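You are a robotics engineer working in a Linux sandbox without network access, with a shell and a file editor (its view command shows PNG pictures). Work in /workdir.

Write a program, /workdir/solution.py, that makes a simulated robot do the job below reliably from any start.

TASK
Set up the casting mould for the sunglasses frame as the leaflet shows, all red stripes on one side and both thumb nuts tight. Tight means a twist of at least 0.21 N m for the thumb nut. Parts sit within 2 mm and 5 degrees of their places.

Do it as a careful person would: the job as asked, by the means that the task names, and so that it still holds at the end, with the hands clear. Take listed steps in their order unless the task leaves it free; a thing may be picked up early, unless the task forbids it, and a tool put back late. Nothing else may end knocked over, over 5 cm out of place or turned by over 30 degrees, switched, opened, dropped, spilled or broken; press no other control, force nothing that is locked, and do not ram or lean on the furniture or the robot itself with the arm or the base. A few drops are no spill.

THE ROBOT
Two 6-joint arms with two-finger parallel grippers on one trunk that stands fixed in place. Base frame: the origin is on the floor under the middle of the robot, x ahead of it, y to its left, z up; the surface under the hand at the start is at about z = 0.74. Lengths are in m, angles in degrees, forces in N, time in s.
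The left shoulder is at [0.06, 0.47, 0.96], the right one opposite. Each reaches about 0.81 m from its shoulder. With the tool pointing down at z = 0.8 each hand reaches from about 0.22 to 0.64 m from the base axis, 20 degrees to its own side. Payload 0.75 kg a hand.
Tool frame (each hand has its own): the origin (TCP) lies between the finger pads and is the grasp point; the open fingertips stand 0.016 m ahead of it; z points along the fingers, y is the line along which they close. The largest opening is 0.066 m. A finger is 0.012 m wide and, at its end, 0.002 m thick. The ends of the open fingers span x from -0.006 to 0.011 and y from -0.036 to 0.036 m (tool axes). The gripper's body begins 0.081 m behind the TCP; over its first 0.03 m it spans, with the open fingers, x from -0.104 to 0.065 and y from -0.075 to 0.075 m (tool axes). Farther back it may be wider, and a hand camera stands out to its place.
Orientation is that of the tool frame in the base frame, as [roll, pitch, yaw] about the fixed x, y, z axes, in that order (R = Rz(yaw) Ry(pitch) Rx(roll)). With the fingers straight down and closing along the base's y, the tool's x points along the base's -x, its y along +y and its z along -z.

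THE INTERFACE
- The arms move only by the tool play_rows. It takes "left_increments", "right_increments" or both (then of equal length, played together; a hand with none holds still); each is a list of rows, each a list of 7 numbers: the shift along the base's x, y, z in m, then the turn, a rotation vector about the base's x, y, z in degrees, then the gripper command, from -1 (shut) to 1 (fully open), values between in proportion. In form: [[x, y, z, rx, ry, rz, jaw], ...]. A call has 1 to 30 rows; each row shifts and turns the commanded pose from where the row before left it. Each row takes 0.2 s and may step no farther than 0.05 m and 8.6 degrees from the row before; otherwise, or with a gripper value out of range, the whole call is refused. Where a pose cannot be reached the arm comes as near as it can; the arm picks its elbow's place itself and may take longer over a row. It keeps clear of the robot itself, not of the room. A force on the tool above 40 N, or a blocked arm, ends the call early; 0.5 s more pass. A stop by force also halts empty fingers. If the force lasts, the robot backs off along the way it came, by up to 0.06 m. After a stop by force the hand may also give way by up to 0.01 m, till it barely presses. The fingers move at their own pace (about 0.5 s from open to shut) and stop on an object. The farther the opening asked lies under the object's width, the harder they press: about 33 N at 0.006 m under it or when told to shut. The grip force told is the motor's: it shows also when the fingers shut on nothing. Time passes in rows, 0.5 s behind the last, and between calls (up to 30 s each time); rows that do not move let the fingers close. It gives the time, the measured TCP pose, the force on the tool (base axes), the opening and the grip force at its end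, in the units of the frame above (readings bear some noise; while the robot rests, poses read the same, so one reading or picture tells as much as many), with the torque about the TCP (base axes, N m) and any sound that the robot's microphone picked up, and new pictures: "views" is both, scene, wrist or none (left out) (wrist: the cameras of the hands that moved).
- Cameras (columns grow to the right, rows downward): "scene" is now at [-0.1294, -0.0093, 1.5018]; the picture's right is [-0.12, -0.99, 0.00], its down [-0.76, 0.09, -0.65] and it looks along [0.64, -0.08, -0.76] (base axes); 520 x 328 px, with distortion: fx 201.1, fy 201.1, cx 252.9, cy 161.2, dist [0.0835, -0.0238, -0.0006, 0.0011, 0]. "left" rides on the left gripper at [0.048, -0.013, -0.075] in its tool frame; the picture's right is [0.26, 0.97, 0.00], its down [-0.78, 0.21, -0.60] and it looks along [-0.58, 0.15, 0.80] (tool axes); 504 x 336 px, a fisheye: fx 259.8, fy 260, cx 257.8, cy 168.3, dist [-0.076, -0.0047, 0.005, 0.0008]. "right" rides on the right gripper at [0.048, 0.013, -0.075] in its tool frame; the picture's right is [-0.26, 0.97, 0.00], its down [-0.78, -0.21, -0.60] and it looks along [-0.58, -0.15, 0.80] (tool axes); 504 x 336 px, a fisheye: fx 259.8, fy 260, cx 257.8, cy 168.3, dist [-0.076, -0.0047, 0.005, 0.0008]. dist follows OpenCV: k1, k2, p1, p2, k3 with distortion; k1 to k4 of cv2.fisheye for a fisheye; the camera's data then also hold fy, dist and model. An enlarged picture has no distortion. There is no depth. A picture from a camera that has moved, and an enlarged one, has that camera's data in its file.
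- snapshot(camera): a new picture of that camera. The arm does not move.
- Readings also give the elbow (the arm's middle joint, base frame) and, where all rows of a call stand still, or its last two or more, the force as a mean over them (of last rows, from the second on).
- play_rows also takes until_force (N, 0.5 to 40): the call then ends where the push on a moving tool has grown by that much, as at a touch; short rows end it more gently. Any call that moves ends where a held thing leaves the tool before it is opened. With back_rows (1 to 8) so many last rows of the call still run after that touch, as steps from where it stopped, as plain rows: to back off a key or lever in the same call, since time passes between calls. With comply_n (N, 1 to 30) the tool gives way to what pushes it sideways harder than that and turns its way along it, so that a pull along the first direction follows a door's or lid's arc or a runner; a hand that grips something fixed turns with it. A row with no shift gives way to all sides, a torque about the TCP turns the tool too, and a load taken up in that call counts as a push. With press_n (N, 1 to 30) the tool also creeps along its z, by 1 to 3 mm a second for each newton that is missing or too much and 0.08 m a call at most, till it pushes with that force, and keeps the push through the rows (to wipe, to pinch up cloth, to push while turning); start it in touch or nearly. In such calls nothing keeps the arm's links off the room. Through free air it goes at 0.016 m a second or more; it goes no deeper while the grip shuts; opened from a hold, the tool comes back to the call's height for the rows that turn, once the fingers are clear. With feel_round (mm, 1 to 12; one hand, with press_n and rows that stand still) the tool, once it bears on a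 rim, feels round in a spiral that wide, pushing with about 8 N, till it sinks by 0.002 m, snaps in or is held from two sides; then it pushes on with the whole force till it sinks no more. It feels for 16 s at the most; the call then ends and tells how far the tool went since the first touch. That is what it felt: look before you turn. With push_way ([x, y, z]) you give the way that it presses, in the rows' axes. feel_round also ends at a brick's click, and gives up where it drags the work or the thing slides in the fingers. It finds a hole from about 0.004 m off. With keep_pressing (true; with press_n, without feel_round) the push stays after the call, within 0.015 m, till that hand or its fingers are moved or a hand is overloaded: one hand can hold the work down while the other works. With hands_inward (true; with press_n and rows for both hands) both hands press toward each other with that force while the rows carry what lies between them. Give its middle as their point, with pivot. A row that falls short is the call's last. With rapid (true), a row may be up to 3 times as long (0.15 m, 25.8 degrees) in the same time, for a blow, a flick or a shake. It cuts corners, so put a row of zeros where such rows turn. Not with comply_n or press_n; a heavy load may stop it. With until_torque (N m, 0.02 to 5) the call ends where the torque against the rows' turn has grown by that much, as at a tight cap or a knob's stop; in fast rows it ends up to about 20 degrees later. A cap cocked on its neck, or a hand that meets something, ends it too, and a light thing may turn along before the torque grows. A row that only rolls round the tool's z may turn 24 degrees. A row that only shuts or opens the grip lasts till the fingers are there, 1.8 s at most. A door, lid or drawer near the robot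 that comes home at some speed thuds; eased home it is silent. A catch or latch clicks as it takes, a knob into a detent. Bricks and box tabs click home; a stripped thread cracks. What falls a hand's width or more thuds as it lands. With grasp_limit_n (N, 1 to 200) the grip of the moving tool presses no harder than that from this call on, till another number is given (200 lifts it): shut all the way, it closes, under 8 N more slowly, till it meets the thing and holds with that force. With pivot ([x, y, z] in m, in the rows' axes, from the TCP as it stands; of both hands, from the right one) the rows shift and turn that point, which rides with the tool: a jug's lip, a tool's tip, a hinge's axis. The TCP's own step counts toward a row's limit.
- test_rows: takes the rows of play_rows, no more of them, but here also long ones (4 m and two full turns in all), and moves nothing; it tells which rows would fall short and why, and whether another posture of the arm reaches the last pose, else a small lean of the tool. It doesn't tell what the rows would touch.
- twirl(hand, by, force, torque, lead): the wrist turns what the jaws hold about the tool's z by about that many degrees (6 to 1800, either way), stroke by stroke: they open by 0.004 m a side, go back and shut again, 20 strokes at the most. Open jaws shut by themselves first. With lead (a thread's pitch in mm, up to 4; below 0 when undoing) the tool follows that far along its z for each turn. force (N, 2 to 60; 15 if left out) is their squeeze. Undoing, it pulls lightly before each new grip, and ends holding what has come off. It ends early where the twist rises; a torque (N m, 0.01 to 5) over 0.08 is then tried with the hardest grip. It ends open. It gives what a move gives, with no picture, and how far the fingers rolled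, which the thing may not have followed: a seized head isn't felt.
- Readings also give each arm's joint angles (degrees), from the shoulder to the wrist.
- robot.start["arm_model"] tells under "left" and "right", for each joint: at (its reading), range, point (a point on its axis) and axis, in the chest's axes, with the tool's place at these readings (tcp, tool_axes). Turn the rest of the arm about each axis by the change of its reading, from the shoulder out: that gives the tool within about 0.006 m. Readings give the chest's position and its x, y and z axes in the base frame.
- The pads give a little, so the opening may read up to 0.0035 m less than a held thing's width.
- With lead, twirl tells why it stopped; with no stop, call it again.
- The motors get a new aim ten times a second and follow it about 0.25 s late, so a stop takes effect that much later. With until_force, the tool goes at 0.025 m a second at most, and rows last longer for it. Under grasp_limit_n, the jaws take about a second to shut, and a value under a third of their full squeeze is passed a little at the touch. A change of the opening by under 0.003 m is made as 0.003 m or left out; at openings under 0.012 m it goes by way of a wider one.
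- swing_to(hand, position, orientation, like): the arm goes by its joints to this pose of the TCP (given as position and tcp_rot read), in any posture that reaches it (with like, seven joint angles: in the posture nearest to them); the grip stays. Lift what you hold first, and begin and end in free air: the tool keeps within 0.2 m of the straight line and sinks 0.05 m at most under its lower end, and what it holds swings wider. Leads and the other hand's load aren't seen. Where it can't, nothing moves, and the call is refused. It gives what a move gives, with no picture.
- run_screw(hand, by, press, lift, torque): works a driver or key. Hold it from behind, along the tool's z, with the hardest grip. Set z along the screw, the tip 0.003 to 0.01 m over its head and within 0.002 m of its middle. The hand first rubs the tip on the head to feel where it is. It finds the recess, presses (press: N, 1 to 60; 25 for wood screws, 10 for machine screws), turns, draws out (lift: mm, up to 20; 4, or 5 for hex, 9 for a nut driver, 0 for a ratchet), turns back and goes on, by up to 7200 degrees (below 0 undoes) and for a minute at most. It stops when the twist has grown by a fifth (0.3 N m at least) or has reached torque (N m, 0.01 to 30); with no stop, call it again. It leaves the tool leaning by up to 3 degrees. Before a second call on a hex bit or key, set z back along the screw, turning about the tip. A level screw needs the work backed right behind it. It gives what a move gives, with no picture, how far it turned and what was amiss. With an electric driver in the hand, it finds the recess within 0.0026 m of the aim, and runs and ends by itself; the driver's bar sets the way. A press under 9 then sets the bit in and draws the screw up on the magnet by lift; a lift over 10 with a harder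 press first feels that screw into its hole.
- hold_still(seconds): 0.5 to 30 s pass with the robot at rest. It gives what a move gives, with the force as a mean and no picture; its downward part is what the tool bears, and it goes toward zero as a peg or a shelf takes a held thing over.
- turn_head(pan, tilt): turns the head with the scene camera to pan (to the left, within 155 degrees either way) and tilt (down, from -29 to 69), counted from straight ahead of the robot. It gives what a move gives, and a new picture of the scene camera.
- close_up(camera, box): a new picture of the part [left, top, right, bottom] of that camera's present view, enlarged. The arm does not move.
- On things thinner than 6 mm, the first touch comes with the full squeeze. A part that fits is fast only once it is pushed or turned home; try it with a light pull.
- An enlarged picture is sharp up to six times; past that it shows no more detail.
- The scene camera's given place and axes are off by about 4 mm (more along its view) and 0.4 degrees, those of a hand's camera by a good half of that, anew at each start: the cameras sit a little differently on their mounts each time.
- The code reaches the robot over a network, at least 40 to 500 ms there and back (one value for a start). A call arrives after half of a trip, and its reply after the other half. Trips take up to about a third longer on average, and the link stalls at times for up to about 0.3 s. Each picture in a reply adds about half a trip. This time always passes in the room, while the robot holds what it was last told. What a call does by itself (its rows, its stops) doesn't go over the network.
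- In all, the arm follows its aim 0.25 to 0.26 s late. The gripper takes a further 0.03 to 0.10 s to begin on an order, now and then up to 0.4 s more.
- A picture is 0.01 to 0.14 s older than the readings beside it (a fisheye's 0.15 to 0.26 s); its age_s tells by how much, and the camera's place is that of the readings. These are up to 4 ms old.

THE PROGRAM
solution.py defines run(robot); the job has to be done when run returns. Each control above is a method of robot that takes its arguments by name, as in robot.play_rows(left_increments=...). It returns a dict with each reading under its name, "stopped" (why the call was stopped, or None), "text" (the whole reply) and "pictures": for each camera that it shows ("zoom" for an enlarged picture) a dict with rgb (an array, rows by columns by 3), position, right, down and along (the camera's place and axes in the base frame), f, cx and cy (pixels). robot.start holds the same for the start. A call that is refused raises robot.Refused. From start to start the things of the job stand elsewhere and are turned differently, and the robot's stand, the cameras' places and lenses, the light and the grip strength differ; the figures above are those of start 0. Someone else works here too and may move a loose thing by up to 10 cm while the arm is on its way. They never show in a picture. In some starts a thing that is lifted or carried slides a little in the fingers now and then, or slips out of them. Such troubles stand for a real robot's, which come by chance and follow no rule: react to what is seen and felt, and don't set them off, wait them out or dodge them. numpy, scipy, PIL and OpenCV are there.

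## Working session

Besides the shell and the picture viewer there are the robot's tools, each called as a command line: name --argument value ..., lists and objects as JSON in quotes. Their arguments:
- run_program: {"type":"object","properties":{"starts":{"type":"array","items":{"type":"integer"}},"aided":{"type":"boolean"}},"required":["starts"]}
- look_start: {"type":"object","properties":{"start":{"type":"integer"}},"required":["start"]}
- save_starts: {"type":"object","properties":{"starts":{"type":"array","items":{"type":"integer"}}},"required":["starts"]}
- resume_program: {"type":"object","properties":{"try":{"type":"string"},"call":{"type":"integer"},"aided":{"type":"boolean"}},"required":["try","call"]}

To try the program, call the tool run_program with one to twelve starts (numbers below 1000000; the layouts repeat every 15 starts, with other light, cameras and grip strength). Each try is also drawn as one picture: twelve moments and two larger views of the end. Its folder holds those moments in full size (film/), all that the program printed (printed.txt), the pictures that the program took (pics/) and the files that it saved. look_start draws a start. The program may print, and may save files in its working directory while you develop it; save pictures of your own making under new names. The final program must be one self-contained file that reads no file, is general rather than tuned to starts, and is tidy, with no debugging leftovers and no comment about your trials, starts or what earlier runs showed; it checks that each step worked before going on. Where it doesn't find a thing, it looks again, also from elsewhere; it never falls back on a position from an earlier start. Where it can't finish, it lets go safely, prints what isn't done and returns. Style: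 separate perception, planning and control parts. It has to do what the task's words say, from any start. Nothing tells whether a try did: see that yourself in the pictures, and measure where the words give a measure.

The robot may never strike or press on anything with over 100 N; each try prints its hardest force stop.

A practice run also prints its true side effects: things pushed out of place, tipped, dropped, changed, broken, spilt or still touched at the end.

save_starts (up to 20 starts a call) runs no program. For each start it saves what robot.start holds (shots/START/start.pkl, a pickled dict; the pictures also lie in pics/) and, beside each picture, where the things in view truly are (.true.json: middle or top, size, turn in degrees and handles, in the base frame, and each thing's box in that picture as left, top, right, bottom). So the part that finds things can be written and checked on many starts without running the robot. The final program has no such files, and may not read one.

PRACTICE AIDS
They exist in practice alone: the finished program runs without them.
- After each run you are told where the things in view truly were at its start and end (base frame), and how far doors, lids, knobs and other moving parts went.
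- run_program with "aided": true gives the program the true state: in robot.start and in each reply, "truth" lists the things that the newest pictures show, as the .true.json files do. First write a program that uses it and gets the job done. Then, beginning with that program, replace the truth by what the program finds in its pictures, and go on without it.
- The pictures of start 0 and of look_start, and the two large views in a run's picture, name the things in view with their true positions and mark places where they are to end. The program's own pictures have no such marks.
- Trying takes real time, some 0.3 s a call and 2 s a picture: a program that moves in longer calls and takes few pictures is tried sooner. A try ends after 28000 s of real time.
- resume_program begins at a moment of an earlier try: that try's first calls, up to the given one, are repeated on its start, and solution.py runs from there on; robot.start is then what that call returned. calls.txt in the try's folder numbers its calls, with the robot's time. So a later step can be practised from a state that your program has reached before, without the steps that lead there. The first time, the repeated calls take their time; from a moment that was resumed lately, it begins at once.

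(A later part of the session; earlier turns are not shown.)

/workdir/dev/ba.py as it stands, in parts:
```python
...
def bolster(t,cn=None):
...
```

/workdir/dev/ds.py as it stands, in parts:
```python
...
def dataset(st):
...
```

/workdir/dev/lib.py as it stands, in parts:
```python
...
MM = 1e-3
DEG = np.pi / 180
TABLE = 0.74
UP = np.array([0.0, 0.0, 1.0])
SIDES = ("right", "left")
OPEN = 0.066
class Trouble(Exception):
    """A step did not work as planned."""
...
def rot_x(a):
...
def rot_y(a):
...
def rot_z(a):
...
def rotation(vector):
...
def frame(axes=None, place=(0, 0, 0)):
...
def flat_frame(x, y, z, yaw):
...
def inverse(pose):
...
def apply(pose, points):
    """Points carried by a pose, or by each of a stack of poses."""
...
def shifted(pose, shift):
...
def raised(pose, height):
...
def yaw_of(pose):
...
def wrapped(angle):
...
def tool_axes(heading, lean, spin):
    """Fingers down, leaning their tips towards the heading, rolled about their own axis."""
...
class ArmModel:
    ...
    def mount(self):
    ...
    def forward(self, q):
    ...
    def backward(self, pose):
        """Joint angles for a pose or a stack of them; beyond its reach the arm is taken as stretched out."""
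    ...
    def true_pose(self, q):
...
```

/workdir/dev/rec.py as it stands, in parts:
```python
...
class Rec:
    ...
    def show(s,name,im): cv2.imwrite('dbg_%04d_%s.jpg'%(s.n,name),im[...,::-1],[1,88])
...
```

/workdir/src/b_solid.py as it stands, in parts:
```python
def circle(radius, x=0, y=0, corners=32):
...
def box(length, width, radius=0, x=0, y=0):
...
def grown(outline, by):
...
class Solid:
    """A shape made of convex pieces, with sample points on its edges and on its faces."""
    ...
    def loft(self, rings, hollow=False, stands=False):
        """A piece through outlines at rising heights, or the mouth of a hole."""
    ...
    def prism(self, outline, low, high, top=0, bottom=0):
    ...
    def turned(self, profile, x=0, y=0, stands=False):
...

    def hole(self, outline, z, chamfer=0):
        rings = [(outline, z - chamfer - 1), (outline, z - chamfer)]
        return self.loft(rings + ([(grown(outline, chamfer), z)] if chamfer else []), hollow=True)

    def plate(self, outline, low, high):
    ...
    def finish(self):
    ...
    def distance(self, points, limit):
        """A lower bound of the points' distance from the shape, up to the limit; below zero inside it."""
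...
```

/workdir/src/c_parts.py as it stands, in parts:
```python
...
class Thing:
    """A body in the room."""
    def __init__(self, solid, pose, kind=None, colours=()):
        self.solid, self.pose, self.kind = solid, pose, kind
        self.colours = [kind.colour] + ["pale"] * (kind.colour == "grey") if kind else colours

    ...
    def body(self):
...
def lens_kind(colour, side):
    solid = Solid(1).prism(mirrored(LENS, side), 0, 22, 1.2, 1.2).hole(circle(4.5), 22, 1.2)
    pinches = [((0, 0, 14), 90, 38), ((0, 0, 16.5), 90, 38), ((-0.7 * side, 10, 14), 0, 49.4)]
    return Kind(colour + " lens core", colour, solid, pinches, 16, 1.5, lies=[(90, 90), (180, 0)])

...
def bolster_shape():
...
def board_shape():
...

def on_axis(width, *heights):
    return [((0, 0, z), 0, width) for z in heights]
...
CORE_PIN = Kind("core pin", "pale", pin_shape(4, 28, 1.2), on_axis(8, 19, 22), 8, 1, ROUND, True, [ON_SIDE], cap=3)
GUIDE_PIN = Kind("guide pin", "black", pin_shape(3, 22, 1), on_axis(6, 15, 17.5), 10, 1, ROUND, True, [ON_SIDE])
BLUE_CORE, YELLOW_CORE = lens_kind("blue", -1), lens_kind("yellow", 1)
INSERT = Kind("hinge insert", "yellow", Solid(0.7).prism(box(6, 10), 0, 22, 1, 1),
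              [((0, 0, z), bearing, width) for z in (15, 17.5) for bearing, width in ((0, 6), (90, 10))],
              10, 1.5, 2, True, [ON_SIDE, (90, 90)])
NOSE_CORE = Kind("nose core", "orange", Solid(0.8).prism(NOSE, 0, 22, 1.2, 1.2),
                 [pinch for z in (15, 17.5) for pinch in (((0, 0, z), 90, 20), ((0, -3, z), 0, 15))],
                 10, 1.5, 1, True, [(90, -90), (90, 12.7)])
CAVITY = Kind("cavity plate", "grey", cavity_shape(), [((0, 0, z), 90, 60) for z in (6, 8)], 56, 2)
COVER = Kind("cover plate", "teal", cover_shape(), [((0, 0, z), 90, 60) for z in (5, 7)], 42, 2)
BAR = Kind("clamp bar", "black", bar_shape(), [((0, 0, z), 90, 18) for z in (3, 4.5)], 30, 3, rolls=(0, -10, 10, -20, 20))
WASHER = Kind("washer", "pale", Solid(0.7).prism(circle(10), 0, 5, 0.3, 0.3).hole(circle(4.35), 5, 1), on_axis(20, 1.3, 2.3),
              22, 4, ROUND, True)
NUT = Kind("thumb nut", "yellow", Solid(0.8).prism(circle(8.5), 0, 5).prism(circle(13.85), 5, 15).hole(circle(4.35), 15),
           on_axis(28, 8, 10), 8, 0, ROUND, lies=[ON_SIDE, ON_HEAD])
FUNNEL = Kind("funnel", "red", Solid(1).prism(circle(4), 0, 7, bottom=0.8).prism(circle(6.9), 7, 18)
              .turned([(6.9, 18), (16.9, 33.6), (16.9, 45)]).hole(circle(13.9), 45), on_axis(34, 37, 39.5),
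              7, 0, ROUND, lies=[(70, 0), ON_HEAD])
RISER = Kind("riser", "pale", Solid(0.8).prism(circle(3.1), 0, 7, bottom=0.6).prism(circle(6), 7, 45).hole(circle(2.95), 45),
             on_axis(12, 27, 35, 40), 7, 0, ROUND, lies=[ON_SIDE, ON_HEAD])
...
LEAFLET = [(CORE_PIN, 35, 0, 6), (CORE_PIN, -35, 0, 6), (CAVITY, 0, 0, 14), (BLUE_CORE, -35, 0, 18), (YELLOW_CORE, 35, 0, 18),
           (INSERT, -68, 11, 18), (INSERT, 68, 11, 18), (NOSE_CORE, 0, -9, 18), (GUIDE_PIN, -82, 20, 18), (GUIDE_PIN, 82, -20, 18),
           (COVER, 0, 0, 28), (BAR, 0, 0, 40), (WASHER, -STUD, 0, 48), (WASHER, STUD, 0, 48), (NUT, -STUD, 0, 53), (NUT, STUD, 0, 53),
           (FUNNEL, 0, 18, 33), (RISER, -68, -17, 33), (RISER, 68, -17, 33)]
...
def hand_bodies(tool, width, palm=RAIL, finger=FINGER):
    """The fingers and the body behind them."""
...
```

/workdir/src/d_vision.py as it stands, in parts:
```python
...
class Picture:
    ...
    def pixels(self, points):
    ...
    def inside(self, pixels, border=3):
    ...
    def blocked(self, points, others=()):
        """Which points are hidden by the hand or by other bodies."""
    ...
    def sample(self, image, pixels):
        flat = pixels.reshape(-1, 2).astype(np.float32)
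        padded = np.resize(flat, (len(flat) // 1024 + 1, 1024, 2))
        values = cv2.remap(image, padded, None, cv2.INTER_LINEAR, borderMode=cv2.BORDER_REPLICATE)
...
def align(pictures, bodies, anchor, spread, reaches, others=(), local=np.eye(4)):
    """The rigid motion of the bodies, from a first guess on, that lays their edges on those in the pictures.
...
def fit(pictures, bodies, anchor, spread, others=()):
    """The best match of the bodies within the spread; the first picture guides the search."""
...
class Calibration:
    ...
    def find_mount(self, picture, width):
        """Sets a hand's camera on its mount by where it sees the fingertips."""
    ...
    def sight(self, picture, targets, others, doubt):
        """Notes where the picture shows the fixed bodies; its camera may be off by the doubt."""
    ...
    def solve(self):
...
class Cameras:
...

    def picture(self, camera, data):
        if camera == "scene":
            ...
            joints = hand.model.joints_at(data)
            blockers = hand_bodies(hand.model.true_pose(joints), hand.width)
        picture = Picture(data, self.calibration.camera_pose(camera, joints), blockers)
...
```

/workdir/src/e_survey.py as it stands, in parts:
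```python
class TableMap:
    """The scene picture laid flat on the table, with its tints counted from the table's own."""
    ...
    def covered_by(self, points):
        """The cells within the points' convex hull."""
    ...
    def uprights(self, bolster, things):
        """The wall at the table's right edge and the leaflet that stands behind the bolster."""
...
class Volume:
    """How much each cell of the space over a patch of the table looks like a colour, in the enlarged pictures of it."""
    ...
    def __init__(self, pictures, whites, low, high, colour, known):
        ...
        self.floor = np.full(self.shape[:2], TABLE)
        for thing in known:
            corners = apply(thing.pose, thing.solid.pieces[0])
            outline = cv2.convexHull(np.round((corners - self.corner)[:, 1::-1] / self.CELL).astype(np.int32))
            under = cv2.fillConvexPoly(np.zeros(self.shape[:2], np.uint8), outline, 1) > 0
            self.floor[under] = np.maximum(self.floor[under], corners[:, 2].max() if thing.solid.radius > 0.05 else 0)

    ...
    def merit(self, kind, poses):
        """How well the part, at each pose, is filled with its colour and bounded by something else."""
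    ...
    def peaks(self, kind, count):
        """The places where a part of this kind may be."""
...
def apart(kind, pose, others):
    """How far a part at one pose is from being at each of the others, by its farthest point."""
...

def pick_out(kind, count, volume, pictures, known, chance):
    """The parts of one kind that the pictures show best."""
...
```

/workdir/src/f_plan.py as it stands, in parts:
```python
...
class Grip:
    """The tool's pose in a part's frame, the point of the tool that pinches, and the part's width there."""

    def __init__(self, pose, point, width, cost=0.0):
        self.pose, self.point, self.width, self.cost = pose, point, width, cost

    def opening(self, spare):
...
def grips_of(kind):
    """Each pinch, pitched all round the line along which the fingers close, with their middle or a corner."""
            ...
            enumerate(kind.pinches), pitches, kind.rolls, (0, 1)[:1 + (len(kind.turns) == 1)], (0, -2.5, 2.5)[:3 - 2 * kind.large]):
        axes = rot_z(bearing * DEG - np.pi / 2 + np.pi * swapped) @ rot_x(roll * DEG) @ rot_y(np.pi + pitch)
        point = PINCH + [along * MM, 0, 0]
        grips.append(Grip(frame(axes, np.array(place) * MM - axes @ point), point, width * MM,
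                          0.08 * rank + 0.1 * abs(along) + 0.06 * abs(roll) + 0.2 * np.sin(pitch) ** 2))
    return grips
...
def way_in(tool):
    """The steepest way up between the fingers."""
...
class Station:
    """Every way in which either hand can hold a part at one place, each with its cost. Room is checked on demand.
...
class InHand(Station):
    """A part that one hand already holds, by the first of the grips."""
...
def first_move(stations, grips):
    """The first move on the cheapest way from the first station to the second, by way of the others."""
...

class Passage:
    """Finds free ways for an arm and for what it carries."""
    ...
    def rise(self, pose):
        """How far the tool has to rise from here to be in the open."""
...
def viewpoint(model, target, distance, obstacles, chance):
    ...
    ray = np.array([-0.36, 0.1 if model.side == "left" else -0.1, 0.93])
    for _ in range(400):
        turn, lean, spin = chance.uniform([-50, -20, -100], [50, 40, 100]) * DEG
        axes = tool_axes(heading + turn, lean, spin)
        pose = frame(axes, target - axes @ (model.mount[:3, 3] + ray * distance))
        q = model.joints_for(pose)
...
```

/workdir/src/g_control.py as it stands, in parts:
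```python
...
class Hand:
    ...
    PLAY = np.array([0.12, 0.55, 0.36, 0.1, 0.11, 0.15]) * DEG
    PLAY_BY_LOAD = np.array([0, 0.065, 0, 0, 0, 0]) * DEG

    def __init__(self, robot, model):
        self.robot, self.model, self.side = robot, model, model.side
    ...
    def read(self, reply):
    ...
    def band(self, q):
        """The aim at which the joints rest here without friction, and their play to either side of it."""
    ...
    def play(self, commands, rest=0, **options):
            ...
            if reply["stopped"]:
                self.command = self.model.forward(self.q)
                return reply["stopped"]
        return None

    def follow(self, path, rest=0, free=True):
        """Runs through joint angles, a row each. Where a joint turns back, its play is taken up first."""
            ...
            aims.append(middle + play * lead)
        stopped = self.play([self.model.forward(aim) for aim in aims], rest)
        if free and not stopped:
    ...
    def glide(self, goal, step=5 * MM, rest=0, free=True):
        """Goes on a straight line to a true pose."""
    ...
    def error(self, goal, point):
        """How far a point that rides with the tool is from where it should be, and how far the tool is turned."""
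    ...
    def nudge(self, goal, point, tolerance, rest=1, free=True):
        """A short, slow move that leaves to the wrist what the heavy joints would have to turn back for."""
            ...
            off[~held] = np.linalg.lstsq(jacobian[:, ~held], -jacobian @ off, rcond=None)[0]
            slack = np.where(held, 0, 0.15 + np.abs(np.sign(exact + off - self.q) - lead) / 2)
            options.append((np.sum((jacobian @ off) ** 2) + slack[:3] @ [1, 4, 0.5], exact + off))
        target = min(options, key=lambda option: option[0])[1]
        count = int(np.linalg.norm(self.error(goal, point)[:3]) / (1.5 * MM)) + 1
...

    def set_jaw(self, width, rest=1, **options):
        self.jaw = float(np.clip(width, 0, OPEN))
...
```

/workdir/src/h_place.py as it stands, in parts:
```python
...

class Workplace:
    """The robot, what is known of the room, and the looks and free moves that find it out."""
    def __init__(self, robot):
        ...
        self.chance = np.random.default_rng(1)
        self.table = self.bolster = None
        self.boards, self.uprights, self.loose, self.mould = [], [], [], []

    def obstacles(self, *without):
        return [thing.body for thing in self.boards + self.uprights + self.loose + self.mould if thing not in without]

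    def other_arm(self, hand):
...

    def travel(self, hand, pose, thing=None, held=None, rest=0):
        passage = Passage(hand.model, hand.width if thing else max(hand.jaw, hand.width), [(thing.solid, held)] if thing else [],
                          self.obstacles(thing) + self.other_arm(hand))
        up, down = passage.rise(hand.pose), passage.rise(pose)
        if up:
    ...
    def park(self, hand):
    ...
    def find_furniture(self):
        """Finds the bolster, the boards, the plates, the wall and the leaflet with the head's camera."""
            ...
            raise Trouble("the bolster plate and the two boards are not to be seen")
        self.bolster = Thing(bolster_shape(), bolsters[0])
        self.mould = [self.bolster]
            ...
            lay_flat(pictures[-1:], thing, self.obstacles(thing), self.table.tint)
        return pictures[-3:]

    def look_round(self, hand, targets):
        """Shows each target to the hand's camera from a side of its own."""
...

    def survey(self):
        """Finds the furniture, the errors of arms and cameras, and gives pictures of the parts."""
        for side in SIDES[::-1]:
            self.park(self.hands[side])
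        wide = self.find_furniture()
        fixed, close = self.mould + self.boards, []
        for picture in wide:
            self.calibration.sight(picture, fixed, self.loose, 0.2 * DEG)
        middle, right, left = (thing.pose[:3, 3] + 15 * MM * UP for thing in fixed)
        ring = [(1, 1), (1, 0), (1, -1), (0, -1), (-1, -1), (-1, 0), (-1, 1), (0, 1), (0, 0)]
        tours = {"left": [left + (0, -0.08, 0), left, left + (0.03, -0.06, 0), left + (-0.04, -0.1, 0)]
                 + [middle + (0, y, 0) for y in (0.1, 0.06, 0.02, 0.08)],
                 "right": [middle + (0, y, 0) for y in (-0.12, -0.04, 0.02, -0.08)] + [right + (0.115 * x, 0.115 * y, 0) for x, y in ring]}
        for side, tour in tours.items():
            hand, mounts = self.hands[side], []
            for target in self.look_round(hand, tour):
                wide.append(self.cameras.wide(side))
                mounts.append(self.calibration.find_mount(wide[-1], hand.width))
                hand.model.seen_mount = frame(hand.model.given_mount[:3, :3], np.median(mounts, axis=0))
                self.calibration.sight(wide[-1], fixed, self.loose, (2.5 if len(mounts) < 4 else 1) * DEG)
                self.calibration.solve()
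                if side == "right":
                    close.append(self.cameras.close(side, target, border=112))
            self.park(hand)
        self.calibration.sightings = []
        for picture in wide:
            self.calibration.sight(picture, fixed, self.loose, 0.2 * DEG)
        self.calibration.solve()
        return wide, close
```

View /workdir/v/a.png

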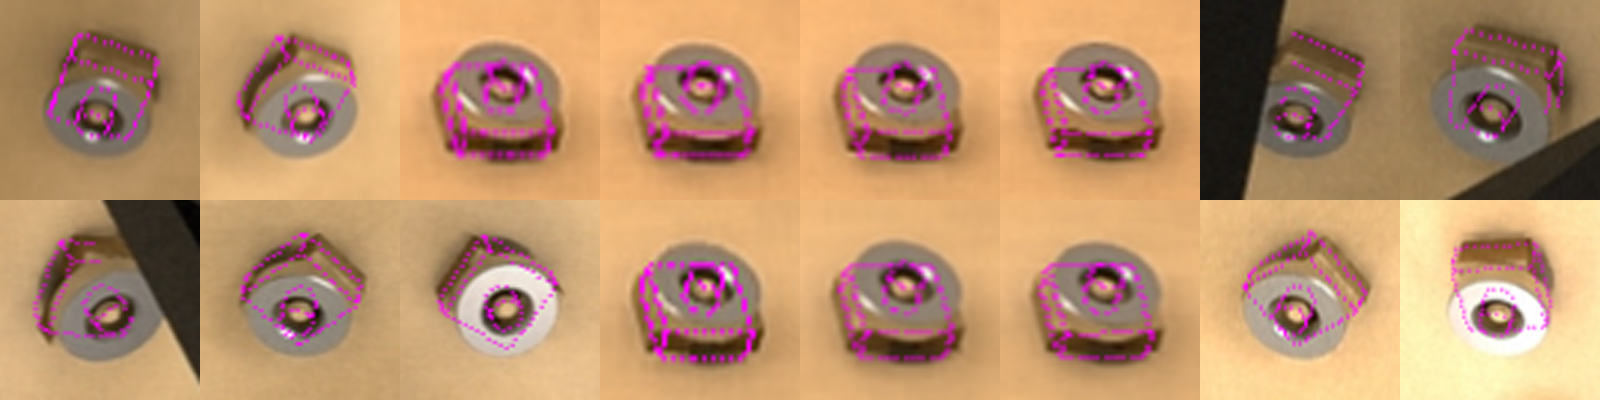

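```bash
cd /workdir
python3 - <<'E'
s=open('src/b_solid.py').read()
s=s.replace('''    def hole(self, outline, z, chamfer=0):
        rings = [(outline, z - chamfer - 1), (outline, z - chamfer)]
        return self.loft(rings + ([(grown(outline, chamfer), z)] if chamfer else []), hollow=True)
''','''    def hole(self, outline, z, chamfer=0, through=False):
        rings, first = [(outline, z - chamfer - 1), (outline, z - chamfer)], len(self.edge_sets)
        self.loft(rings + ([(grown(outline, chamfer), z)] if chamfer else []), hollow=True)
        for edges in self.edge_sets[first:] if through else ():
            points, *ways = (vectors * [1, 1, -1] for vectors in edges)
            self.edge_sets.append((points + UP * z * MM, *ways))
        return self
''')
open('src/b_solid.py','w').write(s)
s=open('src/c_parts.py').read()
s=s.replace(".hole(circle(4.5), 22, 1.2)",".hole(circle(4.5), 22, 1.2, True)").replace(".hole(circle(4.35), 5, 1)",".hole(circle(4.35), 5, 1, True)").replace(".hole(circle(4.35), 15)",".hole(circle(4.35), 15, 0, True)")
s=s.replace('''def on_axis(''','''def peg_shape():
    """What stands up from the board of the small parts."""
    solid = Solid(0.8).turned([(3.3, 12), (3.3, 22)], 22, -28, True).turned([(3.3, 12), (3.3, 22)], 22, -89.5, True)
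    return solid.prism(box(17, 17, 0, 22, 36), 12, 18.5).prism(box(17, 17, 0, 22, 92), 12, 18.5).finish()


def on_axis(''')
s=s.replace('''        self.colours = [kind.colour]''','''        self.colours = [kind.colour]''')
open('src/c_parts.py','w').write(s)

s=open('src/e_survey.py').read()
s=s.replace('''        for thing in known:
            corners = apply(thing.pose, thing.solid.pieces[0])
''','''        for thing in [thing for thing in known if thing.solid.radius > 0.11]:
            corners = apply(thing.pose, thing.solid.pieces[0])
''').replace("corners[:, 2].max() if thing.solid.radius > 0.05 else 0)","corners[:, 2].max())")
s=s[:s.index('def pick_out')]+'''def levelled(kind, pose):
    """The pose, set right if it is nearly one in which the part rests."""
    ups = np.einsum("aij,rj->ari", (pose @ kind.alike)[:, :3, :3], kind.rests[:, 2, :3]).reshape(-1, 3)
    up, middle = ups[ups[:, 2].argmax()], frame(None, apply(pose, kind.solid.middle))
    return middle @ frame(rotation(np.cross(up, UP))) @ inverse(middle) @ pose if up[2] > np.cos(4 * DEG) else pose


def pick_out(kind, count, volume, pictures, known, chance):
    """Up to so many parts of one kind, those that the pictures show best."""

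    def judged(pose, spread):
        middle = apply(pose, kind.solid.middle)
        views = [picture for picture in pictures if picture.inside(picture.pixels(middle)) and not picture.blocked(middle[None])[0]]
        near = [thing.body for thing in known if thing.solid.distance(apply(inverse(thing.pose), middle[None]), 0.04) < 0.04]
        match = align(views, [(kind.solid, pose)], frame(None, middle), np.array(spread) * np.repeat([MM, DEG], 3), (14, 8, 4, 2), near)
        pose = match.motion @ pose
        askew = np.arccos((pose @ kind.alike)[:, 2, 2].max().clip(-1, 1))
        return (match.support * match.count / (match.count + 20) * (len(views) > 1) + 0.5 * volume.merit(kind, pose[None])[0]
                - 0.02 * min(askew / (20 * DEG), 1) - 0.03 * (askew > 100 * DEG)), pose

    guesses = [volume.guesses(kind, place, chance) for place in volume.peaks(kind, count + (7 if kind.colour == "pale" else 4))]
    least = 0.45 * min(sorted((merits.max() for _, merits, _ in guesses), reverse=True)[:count], default=0)
    options, found = [], []
    for poses, merits, sorts in guesses:
        merits[merits < max(least, merits.max() - 0.2)] = -np.inf
        for sort in [0] * 6 + [1] * 4 + [2] * (20 if kind.cap < kind.height else 5):
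            best = np.where(sorts == sort, merits, -np.inf)
            if np.isfinite(best.max()):
                options.append(judged(poses[best.argmax()], [2, 2, 1, 2, 2, 10] if sort < 2 else [2, 2, 2, 8, 8, 8]))
                merits[apart(kind, poses[best.argmax()], poses) < 3 * MM] = -np.inf
    middle = frame(None, kind.solid.middle)
    while options and len(found) < count:
        pose = max(options, key=lambda option: option[0])[1]
        turns = [middle @ frame(np.diag(signs)) @ inverse(middle) for signs in ((1, 1, 1), (1, -1, -1), (-1, 1, -1), (-1, -1, 1))]
        score, pose = max((judged(pose @ turn, [2, 2, 2, 5, 5, 5]) for turn in turns), key=lambda option: option[0])
        thing = Thing(kind.solid, levelled(kind, pose), kind)
        thing.score = score
        found.append(thing)
        options = [option for option in options
                   if np.linalg.norm(apply(option[1], kind.solid.middle) - thing.middle) > min(1.2 * kind.solid.radius, 0.02)]
    return [thing for thing in found if thing.score > 0.66]


def table_tint(pictures, table):
    """The table's tint as one camera sees it."""
    places = table.places[ndimage.binary_erosion(table.bare, iterations=6)][::7]
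    points, tints = np.c_[places, np.full(len(places), TABLE)], []
    for picture in pictures:
        shown = points[picture.inside(picture.pixels(points))]
        tints.append(picture.sample(picture.tints, picture.pixels(shown[~picture.blocked(shown)])))
    return np.median(np.concatenate(tints), axis=0) * np.float32([1, 1, 1, 0])
'''
open('src/e_survey.py','w').write(s)

s=open('src/d_vision.py').read()
s=s.replace('''        padded = np.resize(flat, (len(flat) // 1024 + 1, 1024, 2))''','''        padded = np.resize(flat, (len(flat) // 1024 + 1, 1024, 2))''')
open('src/d_vision.py','w').write(s)

s=open('src/f_plan.py').read()
s=s.replace('''    """The tool's pose in a part's frame, the point of the tool that pinches, and the part's width there."""

    def __init__(self, pose, point, width, cost=0.0):
        self.pose, self.point, self.width, self.cost = pose, point, width, cost
''','''    """The tool's pose in a part's frame, the point that pinches, and the line along which the part is so wide."""

    def __init__(self, pose, point, line, width, cost=0.0):
        self.pose, self.point, self.line, self.width, self.cost = pose, point, line, width, cost

    def squared(self, held):
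        """The part's pose in the tool's frame, once the fingers have centred it and laid it flat against them."""
        place = apply(held, apply(self.pose, self.point))
        turn = rotation(np.cross(held[:3, :3] @ self.line, [0, 1, 0]))
        return frame(turn, place * [1, 0, 1]) @ frame(None, -place) @ held
''')
s=s.replace('''        axes = rot_z(bearing * DEG - np.pi / 2 + np.pi * swapped) @ rot_x(roll * DEG) @ rot_y(np.pi + pitch)
''','''        square = rot_z(bearing * DEG - np.pi / 2 + np.pi * swapped)
        axes = square @ rot_x(roll * DEG) @ rot_y(np.pi + pitch)
''').replace("point, width * MM,\n","point, square[:, 1], width * MM,\n")
s=s.replace('''    for _ in range(400):
        turn, lean, spin = chance.uniform([-50, -20, -100], [50, 40, 100]) * DEG
        axes = tool_axes(heading + turn, lean, spin)
        pose = frame(axes, target - axes @ (model.mount[:3, 3] + ray * distance))''','''    for more in np.linspace(0, 0.1, 500):
        turn, lean, spin = chance.uniform([-50, -20, -100], [50, 40, 100]) * DEG
        axes = tool_axes(heading + turn, lean, spin)
        pose = frame(axes, target - axes @ (model.mount[:3, 3] + ray * (distance + more)))''')
s=s.replace('''class Passage:''','''def open_spots(table, things, radius):
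    """Places on the table with room to set a part down and take it anew, for both hands and for each."""
    taken = np.zeros(table.CELLS, bool)
    for thing in things:
        taken |= table.covered_by(apply(thing.pose, thing.solid.corners))
    room = np.minimum(ndimage.distance_transform_edt(~taken), ndimage.distance_transform_edt(table.top) + 14) * table.CELL
    merits = [np.minimum(room - radius, 0.055) - 0.2 * np.linalg.norm((table.places - near) * [0.5, 1], axis=-1)
              for near in ((0.3, -0.02), (0.35, -0.14), (0.35, 0.1))]
    return [table.places.reshape(-1, 2)[merit.argmax()] for merit in merits]


def plan_move(models, thing, grips, start, seat, obstacles, spots):
    """The next move on a part's way to its seat, or without a seat to an open spot."""
    kind = thing.kind

    def stop_at(spot, rest, yaw):
        station = Station(models, kind, grips, flat_frame(*spot, TABLE, yaw) @ rest, obstacles)
        station.costs += 0.15
        return station

    def stops():
        return [stop_at(spot, rest, yaw) for spot in spots() for rest in kind.rests
                for yaw in np.arange(0, 360, 360 if kind.round and abs(rest[2, 2]) > 0.99 else 20) * DEG]

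    if seat is None:
        moves = [first_move([start, stop], grips) for stop in stops()]
        return min(filter(None, moves), key=lambda move: move.cost, default=None)
    ends = [start, Station(models, kind, grips, seat, obstacles, kind.entry + 20 * MM, kind.slip, 2.5 * MM)]
    move = first_move(ends, grips)
    return move if move and move.cost < 3 else first_move(ends + stops(), grips)


class Passage:''')
open('src/f_plan.py','w').write(s)

s=open('src/g_control.py').read()
s=s.replace('''    PLAY_BY_LOAD = np.array([0, 0.065, 0, 0, 0, 0]) * DEG
''','''    PLAY_BY_LOAD = np.array([0, 0.065, 0, 0, 0, 0]) * DEG
    SCATTER = np.array([0.02, 0.08, 0.11, 0, 0, 0]) * DEG
''')
s=s.replace('''            slack = np.where(held, 0, 0.15 + np.abs(np.sign(exact + off - self.q) - lead) / 2)
            options.append((np.sum((jacobian @ off) ** 2) + slack[:3] @ [1, 4, 0.5], exact + off))
''','''            scatter = ~held * self.SCATTER * (1 + np.abs(np.sign(exact + off - self.q) - lead) * [0.5, 1.5, 0.5, 0, 0, 0])
            options.append((np.sum((jacobian @ off) ** 2) + np.sum((jacobian * scatter) ** 2), exact + off))
''')
s=s.replace('''                self.command = self.model.forward(self.q)
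                return reply["stopped"]
''','''                self.command = self.model.forward(self.q)
                if not any(option.startswith("until") for option in options):
                    raise Trouble("the %s arm was stopped: %s" % (self.side, reply["stopped"]))
                return reply["stopped"]
''')
s=s.replace('''    def follow(self, path, rest=0, free=True):''','''    def follow(self, path, rest=0, free=True, **options):''').replace("for aim in aims], rest)","for aim in aims], rest, **options)")
s=s.replace('''    def set_jaw(''','''    def ease(self):
        """Stops pushing."""
        middle, play = self.band(self.q)
        self.play([self.model.forward(np.clip(self.model.backward(self.command), middle - 0.8 * play, middle + 0.8 * play))], 1)

    def set_jaw(''')
open('src/g_control.py','w').write(s)

s=open('src/h_place.py').read()
s=s.replace('''        self.boards, self.uprights, self.loose, self.mould = [], [], [], []

    def obstacles(self, *without):
        return [thing.body for thing in self.boards + self.uprights + self.loose + self.mould if thing not in without]
''','''        self.boards, self.uprights, self.loose, self.mould, self.tints = [], [], [], [], {}

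    def things(self, *without):
        return [thing for thing in self.boards + self.uprights + self.loose + self.mould if thing not in without]

    def obstacles(self, *without):
        return [thing.body for thing in self.things(*without)]
''')
s=s.replace('''    def travel(self, hand, pose, thing=None, held=None, rest=0):
        passage = Passage(hand.model, hand.width if thing else max(hand.jaw, hand.width), [(thing.solid, held)] if thing else [],
                          self.obstacles(thing) + self.other_arm(hand))
''','''    def passage(self, hand):
        load = [self.load] if self.load and self.load.hand is hand else []
        return Passage(hand.model, max(hand.jaw, hand.width), [(each.thing.solid, each.held) for each in load],
                       self.obstacles(*(each.thing for each in load)) + self.other_arm(hand))

    def travel(self, hand, pose, rest=0):
        passage = self.passage(hand)
''').replace("self.table = self.bolster = None","self.table = self.bolster = self.load = None")
s=s.replace('''        self.bolster = Thing(bolster_shape(), bolsters[0])''','''        self.bolster = Thing(bolster_shape(), bolsters[0], colours=["pale"])''')
s=s.replace("        return pictures[-3:]\n","        return pictures[-3:]\n")
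a=s.index('    def survey(self):')
s=s[:a]+'''    def survey(self):
        """Finds the furniture, the errors of arms and cameras, and the parts."""
        for side in SIDES[::-1]:
            self.park(self.hands[side])
        wide = self.find_furniture()
        fixed, close = self.mould + self.boards, []
        for picture in wide:
            self.calibration.sight(picture, fixed, self.loose, 0.2 * DEG)
        middle, right, left = (thing.pose[:3, 3] + 15 * MM * UP for thing in fixed)
        tours = {"left": [left + (0, -0.08, 0), left, left + (0.03, -0.06, 0), left + (-0.04, -0.1, 0)]
                 + [middle + (0, y, 0) for y in (0.1, 0.06, 0.02, 0.08)],
                 "right": [middle + (0, y, 0) for y in (-0.12, -0.04, 0.02, -0.08)] + ring(right, 0.15, 11) + ring(right, 0.05, 2)}
        for side, tour in tours.items():
            hand, mounts = self.hands[side], []
            for target in self.look_round(hand, tour):
                wide.append(self.cameras.wide(side))
                mounts.append(self.calibration.find_mount(wide[-1], hand.width))
                hand.model.seen_mount = frame(hand.model.given_mount[:3, :3], np.median(mounts, axis=0))
                self.calibration.sight(wide[-1], fixed, self.loose, (2.5 if len(mounts) < 4 else 1) * DEG)
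                self.calibration.solve()
                if side == "right":
                    close.append(self.cameras.close(side, target, border=140))
            self.tints[side] = table_tint([picture for picture in wide if picture.camera == side], self.table)
            self.park(hand)
        self.calibration.sightings = []
        for picture in wide:
            self.calibration.sight(picture, fixed, self.loose, 0.2 * DEG)
        self.calibration.solve()
        for plate in self.loose:
            views = [picture for picture in wide if picture.camera == "left"][:4]
            plate.pose = fit(views, [plate.body], plate.pose, FLAT * [5, 5, 1, 1, 1, 1], self.obstacles(plate)).motion @ plate.pose
        close = [self.cameras.picture(picture.camera, picture.data, OPEN) for picture in close]
        pegs = [(peg_shape(), self.boards[0].pose @ frame(rot_z(k * np.pi / 2))) for k in range(4)]
        self.boards.append(Thing(*max(pegs, key=lambda body: align(close, [body], body[1], FLAT / 3, (4, 2)).support)))
        self.pick_out(SMALL_KINDS, close + self.overviews(right), right)

    def overviews(self, centre):
        """Enlarged pictures of the table round a place, from the head."""
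        self.tints["scene"] = self.table.tint
        return [self.cameras.close("scene", centre + [[0, 0, 0], [x, y, 0], [x, 0, 0], [0, y, 0]], 2)
                for x in (-0.2, 0.2) for y in (-0.2, 0.2)]

    def missing(self, kind):
        return sum(step[0] is kind for step in LEAFLET) - sum(thing.kind is kind for thing in self.loose + self.mould)

    def pick_out(self, kinds, pictures, centre):
        for kind in kinds:
            if self.missing(kind):
                volume = Volume(pictures, self.tints, centre[:2] - 0.2, centre[:2] + 0.2, kind.colour, self.things())
                self.loose += pick_out(kind, self.missing(kind), volume, pictures, self.things(), self.chance)

    def search(self, kind, *likely):
        """Looks for a small part, first where it is likely to be and then all over the table."""
        x, y = self.bolster.pose[:2, 3]
        for place in [*likely, *((x + dx, y + dy) for dy in (0, -0.28, -0.45, 0.28) for dx in (-0.12, 0.08))]:
            if self.missing(kind):
                centre = np.r_[place[:2], TABLE + 15 * MM]
                hand = self.hands["left" if centre[1] > 0.03 else "right"]
                self.park(self.hands[SIDES[hand.side == SIDES[0]]])
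                hand.jaw = OPEN
                pictures = [self.cameras.close(hand.side, target, border=140)
                            for target in self.look_round(hand, [centre] + ring(centre, 0.07, 6))]
                self.pick_out([kind] + [other for other in SMALL_KINDS if other is not kind], pictures, centre)
'''
s=s.replace('''class Workplace:''','''FLAT = np.r_[2 * MM, 2 * MM, 0.5 * MM, 0.3 * DEG, 0.3 * DEG, 1.5 * DEG]
SMALL_KINDS = [BLUE_CORE, YELLOW_CORE, FUNNEL, NOSE_CORE, NUT, INSERT, WASHER, RISER, CORE_PIN, GUIDE_PIN]


def ring(centre, radius, count):
    return [centre + rot_z(2 * np.pi * k / count) @ [0, radius, 0] for k in range(count)]


class Workplace:''')
open('src/h_place.py','w').write(s)
s=open('src/d_vision.py').read()
s=s.replace("    def picture(self, camera, data):","    def picture(self, camera, data, width=None):").replace("blockers = hand_bodies(hand.model.true_pose(joints), hand.width)","blockers = hand_bodies(hand.model.true_pose(joints), width or hand.width)")
open('src/d_vision.py','w').write(s)
E
cat > src/i_job.py <<'E'


ROUGH = np.r_[0.4 * MM, 0.4 * MM, 0.8 * MM, 0.6 * DEG, 0.6 * DEG, 0.4 * DEG]
FINE = np.r_[0.25 * MM, 0.25 * MM, 0.9 * MM, 0.4 * DEG, 0.4 * DEG, 0.12 * DEG]


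class Load:
    """A part in a hand: the grip that took it and its pose in the tool's frame."""

    def __init__(self, hand, thing, grip, held):
        self.hand, self.thing, self.grip, self.held = hand, thing, grip, held

    @property
    def pose(self):
        return self.hand.pose @ self.held

    def tool_at(self, pose, height=0.0):
        return raised(pose, height) @ inverse(self.held)


class Job(Workplace):
    """The steps of the leaflet."""

    def seat(self, place):
        return self.bolster.pose @ frame(None, np.array(place) * MM)

    def plan(self, thing, seat, *without):
        kind, obstacles = thing.kind, self.obstacles(thing, *without)
        models, grips = [self.models[side] for side in SIDES], grips_of(kind)
        if self.load:
            grip = self.load.grip
            grips = [Grip(inverse(self.load.held), grip.point, grip.line, grip.width), *grips]
            start = InHand(SIDES.index(self.load.hand.side), grips)
        else:
            start = Station(models, kind, grips, thing.pose, obstacles)
        return plan_move(models, thing, grips, start, seat, obstacles,
                         lambda: open_spots(self.table, self.things(thing), kind.solid.radius))

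    def look_at(self, hand, thing, pose):
        wide = [self.cameras.wide(hand.side)] if thing.kind.large else []
        return wide + [self.cameras.close(hand.side, apply(pose, thing.solid.corners), 10)]

    def take(self, thing, move):
        hand, grip = self.hands[move.side], move.grip
        self.park(self.hands[SIDES[move.side == SIDES[0]]])
        thing.pose, hand.jaw = move.start, max(grip.opening(8 * MM), 36 * MM)
        above = raised(thing.pose @ grip.pose @ frame(None, (0, 0, -0.022)), 0.018)
        self.travel(hand, raised(above, self.passage(hand).rise(above)), rest=4)
        stands = abs(thing.pose[2, 2]) > 0.999
        match = fit(self.look_at(hand, thing, thing.pose), [thing.body], frame(None, thing.middle),
                    FLAT * ([1, 1, 1, 1, 1, 1.5] if stands else [1, 1, 1.5, 6, 6, 2]), self.obstacles(thing))
        self.report("take", thing, match)
        thing.pose = match.motion @ thing.pose
        if match.support < 0.42:
            self.lose(thing)
        goal = thing.pose @ grip.pose
        hand.jaw = grip.opening(3 * MM)
        hand.glide(shifted(goal, 32 * MM * way_in(goal)))
        for height in (22, 13, 6, 2.5, 0):
            hand.nudge(shifted(goal, height * MM * way_in(goal)), grip.point, ROUGH, free=height > 5)
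        if hand.error(goal, grip.point)[2] > 0.7 * MM:
            hand.nudge(goal, grip.point, ROUGH, free=False)
        self.report("pinch", thing, hand.error(goal, grip.point))
        hand.set_jaw(0, rest=4)
        if abs(hand.width + 1 * MM - grip.width) > 3.5 * MM:
            raise Trouble("the fingers missed the %s" % thing.kind.name)
        self.load = Load(hand, thing, grip, grip.squared(inverse(hand.pose) @ thing.pose))
        hand.glide(raised(hand.pose, 35 * MM), 3 * MM, rest=3)
        self.check_hold(self.look_at(hand, thing, self.load.pose))

    def check_hold(self, pictures):
        """Sees how the part sits in the fingers."""
        load = self.load
        tool = load.hand.model.true_pose(pictures[-1].joints)
        match = fit(pictures, [(load.thing.solid, tool @ load.held)], tool @ frame(None, load.grip.point),
                    np.r_[1.2 * MM, 0.4 * MM, 1 * MM, 1.5 * DEG, 3 * DEG, 1.5 * DEG], self.obstacles(load.thing))
        self.report("hold", load.thing, match)
        load.held = inverse(tool) @ match.motion @ tool @ load.held

    def let_go(self, pose, height):
        hand, self.load.thing.pose = self.load.hand, pose
        hand.ease()
        self.load = None
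        hand.set_jaw(max(hand.width + 7 * MM, 12.5 * MM), rest=3)
        hand.glide(shifted(hand.pose, height * way_in(hand.pose)), 3 * MM, rest=3)

    def put_down(self, pose):
        load = self.load
        self.travel(load.hand, load.tool_at(pose, 30 * MM), rest=3)
        self.check_hold(self.look_at(load.hand, load.thing, load.pose))
        for height in (18, 9, 4, 1.5, -2):
            load.hand.nudge(load.tool_at(pose, height * MM), load.held[:3, 3], ROUGH, free=height > 2)
        self.let_go(shifted(pose, (load.pose[:3, 3] - pose[:3, 3]) * [1, 1, 0]), 40 * MM)

    def sight_mould(self, pictures, receiver, point):
        """Notes where the mould stands, and gives the motion that lays the receiver on what these pictures show."""
        others = [thing.body for thing in self.things(*self.mould) if not self.load or thing is not self.load.thing]
        others += [(self.load.thing.solid, self.load.pose)] if self.load else []
        anchor = frame(None, point)
        whole = fit(pictures, [thing.body for thing in self.mould], anchor, FLAT * [1, 1, 2, 1, 1, 0.6], others)
        others += [(thing.solid, whole.motion @ thing.pose) for thing in self.mould if thing is not receiver]
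        match = align(pictures, [(receiver.solid, whole.motion @ receiver.pose)], anchor, FLAT / [3, 3, 1, 2, 2, 5], (4, 2), others)
        self.report("mould", receiver, whole)
        self.report("receiver", receiver, match)
        if whole.support < 0.45:
            raise Trouble("the mould is not where it was")
        seen = match.motion @ whole.motion
        shift = flat_frame(*apply(whole.motion, point)[:2], point[2], yaw_of(whole.motion)) @ inverse(anchor)
        for thing in self.mould:
            thing.pose = shift @ thing.pose
        return seen, shift

    def insert(self, seat):
        load = self.load
        hand, thing, kind = load.hand, load.thing, load.thing.kind
        foot = kind.solid.middle * [1, 1, 0] + UP * kind.height * (seat[2, 2] < 0)
        aside = -0.065 * self.bolster.pose[:3, 1] * kind.large
        self.travel(hand, shifted(load.tool_at(seat, kind.entry + 24 * MM), aside))
        for height, rest in ((16, 1), (10, 4)):
            hand.nudge(shifted(load.tool_at(seat, kind.entry + height * MM), aside), apply(load.held, foot), ROUGH, rest)
        pictures = [self.cameras.wide(hand.side), self.cameras.close(hand.side, apply(load.pose, thing.solid.corners), 10)]
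        self.check_hold(pictures[::1 if kind.large else -1])
        receiver = next((part for part in self.mould[::-1] if part.kind in (CAVITY, COVER)
                         and kind not in (COVER, BAR, WASHER, NUT)), self.bolster)
        seen, shift = self.sight_mould(pictures, receiver, apply(raised(seat, kind.entry), foot))
        tip = apply(load.held, foot)
        if kind.large:
            hand.glide(load.tool_at(seen @ seat, kind.entry + 16 * MM))
            hand.nudge(load.tool_at(seen @ seat, kind.entry + 10 * MM), tip, FINE)
        self.sink(hand, load.tool_at(seen @ seat), tip, kind)
        self.let_go(shift @ seat, max(kind.height, 30 * MM))
        self.loose.remove(thing)
        self.mould.append(thing)
        self.check_seat(hand, thing, seen @ inverse(shift))

    def sink(self, hand, goal, tip, kind):
        """Lowers a part into its place, feeling about where it does not go on."""
        for height in (5.5, 3.2, 1.7):
            hand.nudge(raised(goal, kind.entry + height * MM), tip, FINE)
            self.report("near", None, hand.error(raised(goal, kind.entry + height * MM), tip))
        level, end = kind.entry, 7.5 * MM * (kind is NUT)
        while level > end + 1.2 * MM:
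            aim = max(level - (5.5 * MM if level > kind.entry - 3 * MM else 10 * MM), end - 2.5 * MM)
            for offset in [np.zeros(3), *ring(0, 1.5 * MM, 5), *ring(0, 2.8 * MM, 7)]:
                hand.nudge(shifted(raised(goal, aim), offset), tip, FINE, free=False)
                reached = hand.error(goal, tip)[2]
                self.report("sink %.1f" % (aim / MM), None, hand.error(goal, tip))
                if reached < max(level - 2.5 * MM, end + 1.2 * MM):
                    goal, level = shifted(goal, 0.7 * offset), reached
                    break
            else:
                raise Trouble("the %s does not go into its place" % kind.name)

    def check_seat(self, hand, thing, seen):
        pose = seen @ thing.pose
        match = fit(self.look_at(hand, thing, pose), [(thing.solid, pose)], frame(None, apply(pose, thing.solid.middle)),
                    np.r_[0.5 * MM, 0.5 * MM, 2 * MM, 1 * DEG, 1 * DEG, 1 * DEG], [(solid, seen @ place) for solid, place in self.obstacles(thing)])
        self.report("seat", thing, match)

    def lose(self, thing):
        self.loose.remove(thing)
        self.last_seen = thing.middle
        raise Trouble("the %s is not where it was" % thing.kind.name)

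    def report(self, *what):
        pass

    def bring(self, thing, seat):
        """One move of a part towards its seat; tells whether it got there."""
        if not self.load:
            move = self.plan(thing, seat)
            if move is None:
                raise Trouble("no hand can bring the %s to its place" % thing.kind.name)
            self.report("plan", thing, move)
            self.take(thing, move)
        move = self.plan(thing, seat)
        if move is None:
            raise Trouble("no hand can bring the %s to its place" % thing.kind.name)
        self.report("replan", thing, move)
        if move.final and seat is not None:
            self.insert(move.end)
        else:
            self.put_down(move.end)
        return move.final
E
python3 build.py && cd dev && cat > p2.py <<'E'
from ds import *
import sys,time
cv2.setNumThreads(1)
class H: pass
def world(st,drag=None):
    D=dataset(st);J=Job.__new__(Job);J.models=D['models'];J.load=None;J.table=TableMap(D['table'])
    J.bolster=Thing(bolster_shape(),D['bolster'],colours=['pale']);J.mould=[J.bolster];J.boards=[Thing(board_shape(),b) for b in D['boards']]
    J.uprights=J.table.uprights(J.bolster.pose,J.boards+J.mould)
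    b=D['boards'][0];J.boards.append(Thing(peg_shape(),flat_frame(*b[:3,3],wrapped(4*yaw_of(b))/4)))
    K={k.name:k for k in SMALL_KINDS}
    J.loose=[Thing(k.solid,p,k) for k,p in zip((CAVITY,COVER,BAR),D['plates'])]+[Thing(K[n].solid,levelled(K[n],p),K[n]) for n,p in pickle.load(open(f'found{st}.pk','rb'))]
    if drag: J.bolster.pose[0,3]=max(J.bolster.pose[0,3]-drag,min(J.bolster.pose[0,3],.47))
    return J
def go(st):
    J=world(st,float(sys.argv[1]));out=[];t=time.time()
    for kind,*place in LEAFLET:
        seat=J.seat(place);c=[(J.plan(th,seat),th) for th in J.loose if th.kind is kind]
        m,th=min(c,key=lambda a:a[0].cost if a[0] else 99);txt=''
        for k in range(4):
            if m is None: txt+='NONE';break
            lean=lambda p:np.arccos(-(p@m.grip.pose)[2,2])/DEG
            txt+='%s%.1f(%.0f>%.0f)'%(m.side[0],m.cost,lean(m.start),lean(m.end));th.pose=m.end
            if m.final: break
            m=J.plan(th,seat)
        th.pose=seat;J.loose.remove(th);J.mould.append(th);out.append(kind.name[:4]+':'+txt)
    return '%d [%.0fs] '%(st,time.time()-t)+' '.join(out)
if __name__=='__main__':
    from multiprocessing import Pool
    for r in Pool(2).imap(go,map(int,sys.argv[2:])): print(r)
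E
OMP_NUM_THREADS=1 python3 p2.py 0 0 1 2 3 5 6 7 8 9 11 12 13 14
```

```text
0 [17s] core:r0.7(15>15) core:r0.8(25>25) cavi:l1.9(10>10)r1.0(30>30) blue:r1.6(35>35) yell:r0.8(20>20) hing:NONE hing:r0.8(15>15) nose:r1.8(20>20) guid:r1.4(40>40) guid:r0.6(0>0) cove:l1.9(10>10)r1.0(25>25) clam:l3.0(41>41) wash:r1.1(40>40) wash:r0.6(5>5) thum:r1.1(40>40) thum:r0.6(5>5) funn:r0.8(25>25) rise:r0.9(30>30) rise:r0.6(5>5)
1 [13s] core:r0.9(24>20) core:r0.9(22>25) cavi:l1.5(5>5)r0.6(5>5) blue:r0.6(10>10) yell:r0.6(0>0) hing:r1.2(20>20) hing:r3.6(10>10)r2.4(30>60)r0.7(0>0) nose:r0.6(0>0) guid:r0.8(20>20) guid:r0.6(0>0) cove:l1.5(5>5)r0.6(5>5) clam:l2.8(41>41) wash:r0.7(20>20) wash:r0.6(0>0) thum:r0.7(20>20) thum:r0.6(0>0) funn:r0.6(5>5) rise:r0.7(15>15) rise:r0.6(0>0)
2 [2s] core:r0.6(5>5) core:r0.7(20>20) cavi:l1.6(35>35) blue:r0.8(20>20) yell:r0.6(5>5) hing:r1.7(35>35) hing:r0.7(5>5) nose:r0.7(10>10) guid:r1.0(35>35) guid:r0.7(10>10) cove:l1.4(35>35) clam:l1.2(35>35) wash:r0.9(30>30) wash:r0.6(0>0) thum:r0.9(30>30) thum:r0.6(0>0) funn:r0.7(15>15) rise:r0.7(20>20) rise:r2.4(0>0)r1.3(40>50)
3 [5s] core:r1.1(35>35) core:r2.8(50>50) cavi:NONE blue:NONE yell:r3.1(45>45) hing:NONE hing:NONE nose:r3.0(50>50) guid:r3.3(10>10)l2.4(45>45) guid:r0.8(25>25) cove:NONE clam:NONE wash:r2.7(10>10)l1.7(40>40) wash:r0.9(25>25) thum:r2.1(10>10)l1.2(40>40) thum:r0.9(25>25) funn:r1.5(45>45) rise:r2.1(50>50) rise:r1.2(40>40)
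5 [20s] core:r0.7(15>15) core:r0.8(30>30) cavi:l2.0(0>0)r1.1(30>30) blue:r1.7(23>40) yell:r0.8(20>20) hing:NONE hing:r1.0(15>15) nose:r3.5(37>55)r1.1(25>25) guid:r1.5(45>45) guid:r0.6(5>5) cove:l2.0(0>0)r1.1(30>30) clam:l2.4(41>41) wash:r1.1(40>40) wash:r0.6(5>5) thum:r1.1(40>40) thum:r1.4(9>60) funn:r0.8(25>25) rise:r0.9(30>30) rise:r0.6(10>10)
6 [2s] core:r0.6(0>0) core:r1.0(24>25) cavi:l1.5(5>5)r0.6(5>5) blue:r0.7(10>10) yell:r0.6(0>0) hing:r1.2(20>20) hing:r0.7(0>0) nose:r0.6(0>0) guid:r0.8(20>20) guid:r0.6(0>0) cove:l1.5(5>5)r0.6(5>5) clam:l2.8(50>50) wash:r0.7(20>20) wash:r0.6(0>0) thum:r0.7(20>20) thum:r0.9(9>40) funn:r2.1(10>10)r1.0(40>30) rise:r0.7(15>15) rise:r2.6(14>20)r1.3(40>50)
7 [21s] core:r0.7(15>15) core:r0.8(30>30) cavi:l2.2(10>10)r1.2(35>35) blue:r3.5(23>40)r2.0(45>45) yell:r0.8(25>25) hing:NONE hing:r1.0(15>15) nose:r5.1(24>24)r3.2(42>50)r1.1(25>25) guid:r1.6(45>45) guid:r0.6(5>5) cove:l2.2(10>10)r1.2(35>35) clam:l2.5(15>15)r1.4(30>30) wash:r1.3(40>40) wash:r0.6(10>10) thum:r1.0(6>45) thum:r0.6(10>10) funn:r0.8(25>25) rise:r1.0(30>30) rise:r2.6(20>20)r1.4(45>45)
8 [23s] core:r0.7(15>15) core:r0.9(18>30) cavi:l1.9(0>0)r1.0(30>30) blue:r1.6(40>40) yell:r0.8(20>20) hing:NONE hing:r0.9(15>15) nose:r5.1(24>24)r3.2(42>50)r1.1(25>25) guid:r1.3(10>40) guid:r0.6(nan>0) cove:l1.9(0>0)r1.0(25>25) clam:l2.6(41>41) wash:r1.1(40>40) wash:r0.6(5>5) thum:r1.0(40>40) thum:r0.6(5>5) funn:r1.2(25>45) rise:r0.9(30>30) rise:r2.8(30>30)r1.4(45>45)
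9 [21s] core:r0.7(15>15) core:r0.8(25>25) cavi:l1.9(5>5)r1.0(30>30) blue:r1.4(35>35) yell:r0.7(20>20) hing:NONE hing:r1.0(10>10) nose:r3.2(37>55)r1.1(25>25) guid:r1.4(40>40) guid:r0.6(0>0) cove:l1.9(5>5)r1.0(25>25) clam:l2.9(41>41) wash:r1.1(40>40) wash:r0.6(5>5) thum:r1.1(40>40) thum:r1.3(4>55) funn:r0.7(25>25) rise:r1.9(30>60) rise:r2.8(11>10)r1.4(45>45)
11 [7s] core:r0.7(15>15) core:r0.9(30>30) cavi:l2.4(10>10)r1.4(35>35) blue:r1.4(35>35) yell:r1.0(25>25) hing:NONE hing:r1.5(15>15) nose:r2.9(50>40)r1.1(20>20) guid:r1.6(45>45) guid:r0.6(5>5) cove:l2.4(15>15)r1.4(35>35) clam:NONE wash:r1.1(40>40) wash:r0.6(10>10) thum:r1.1(40>40) thum:r0.6(10>10) funn:r0.8(25>25) rise:r0.9(30>30) rise:r1.5(35>55)
12 [8s] core:r0.7(15>15) core:r0.8(30>30) cavi:l2.5(10>10)r1.5(35>35) blue:r2.2(45>45) yell:r0.9(20>20) hing:NONE hing:r1.7(15>15) nose:r3.9(0>0)r2.8(45>45)r1.2(20>20) guid:r1.6(45>45) guid:r0.6(5>5) cove:l2.6(15>15)r1.5(35>35) clam:NONE wash:r1.1(40>40) wash:r0.6(10>10) thum:r1.0(10>40) thum:r0.6(10>10) funn:r1.2(25>45) rise:r0.8(30>30) rise:r0.7(15>15)
13 [23s] core:r0.7(15>15) core:r0.8(30>30) cavi:l2.0(5>5)r1.1(30>30) blue:r2.0(40>40) yell:r0.8(20>20) hing:NONE hing:r0.9(15>15) nose:r3.0(30>60)r1.2(25>25) guid:r1.5(40>40) guid:r0.7(15>15) cove:l2.0(5>5)r1.1(30>30) clam:l2.5(41>41) wash:r1.1(40>40) wash:r0.6(5>5) thum:r1.1(40>40) thum:r0.6(5>5) funn:r0.8(25>25) rise:r0.9(30>30) rise:r1.8(30>60)
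14 [1s] core:r0.6(5>5) core:r0.7(20>20) cavi:l1.6(35>35) blue:r0.8(20>20) yell:r0.6(5>5) hing:r1.7(35>35) hing:r0.7(0>0) nose:r0.7(10>10) guid:r0.9(17>35) guid:r0.6(0>0) cove:l1.3(35>35) clam:l1.2(35>35) wash:r0.9(30>30) wash:r0.6(0>0) thum:r0.8(7>30) thum:r0.6(0>0) funn:r0.7(15>15) rise:r0.7(20>20) rise:r1.8(30>60)/workdir/dev/p2.py:21: RuntimeWarning: invalid value encountered in arccos
  lean=lambda p:np.arccos(-(p@m.grip.pose)[2,2])/DEG
```

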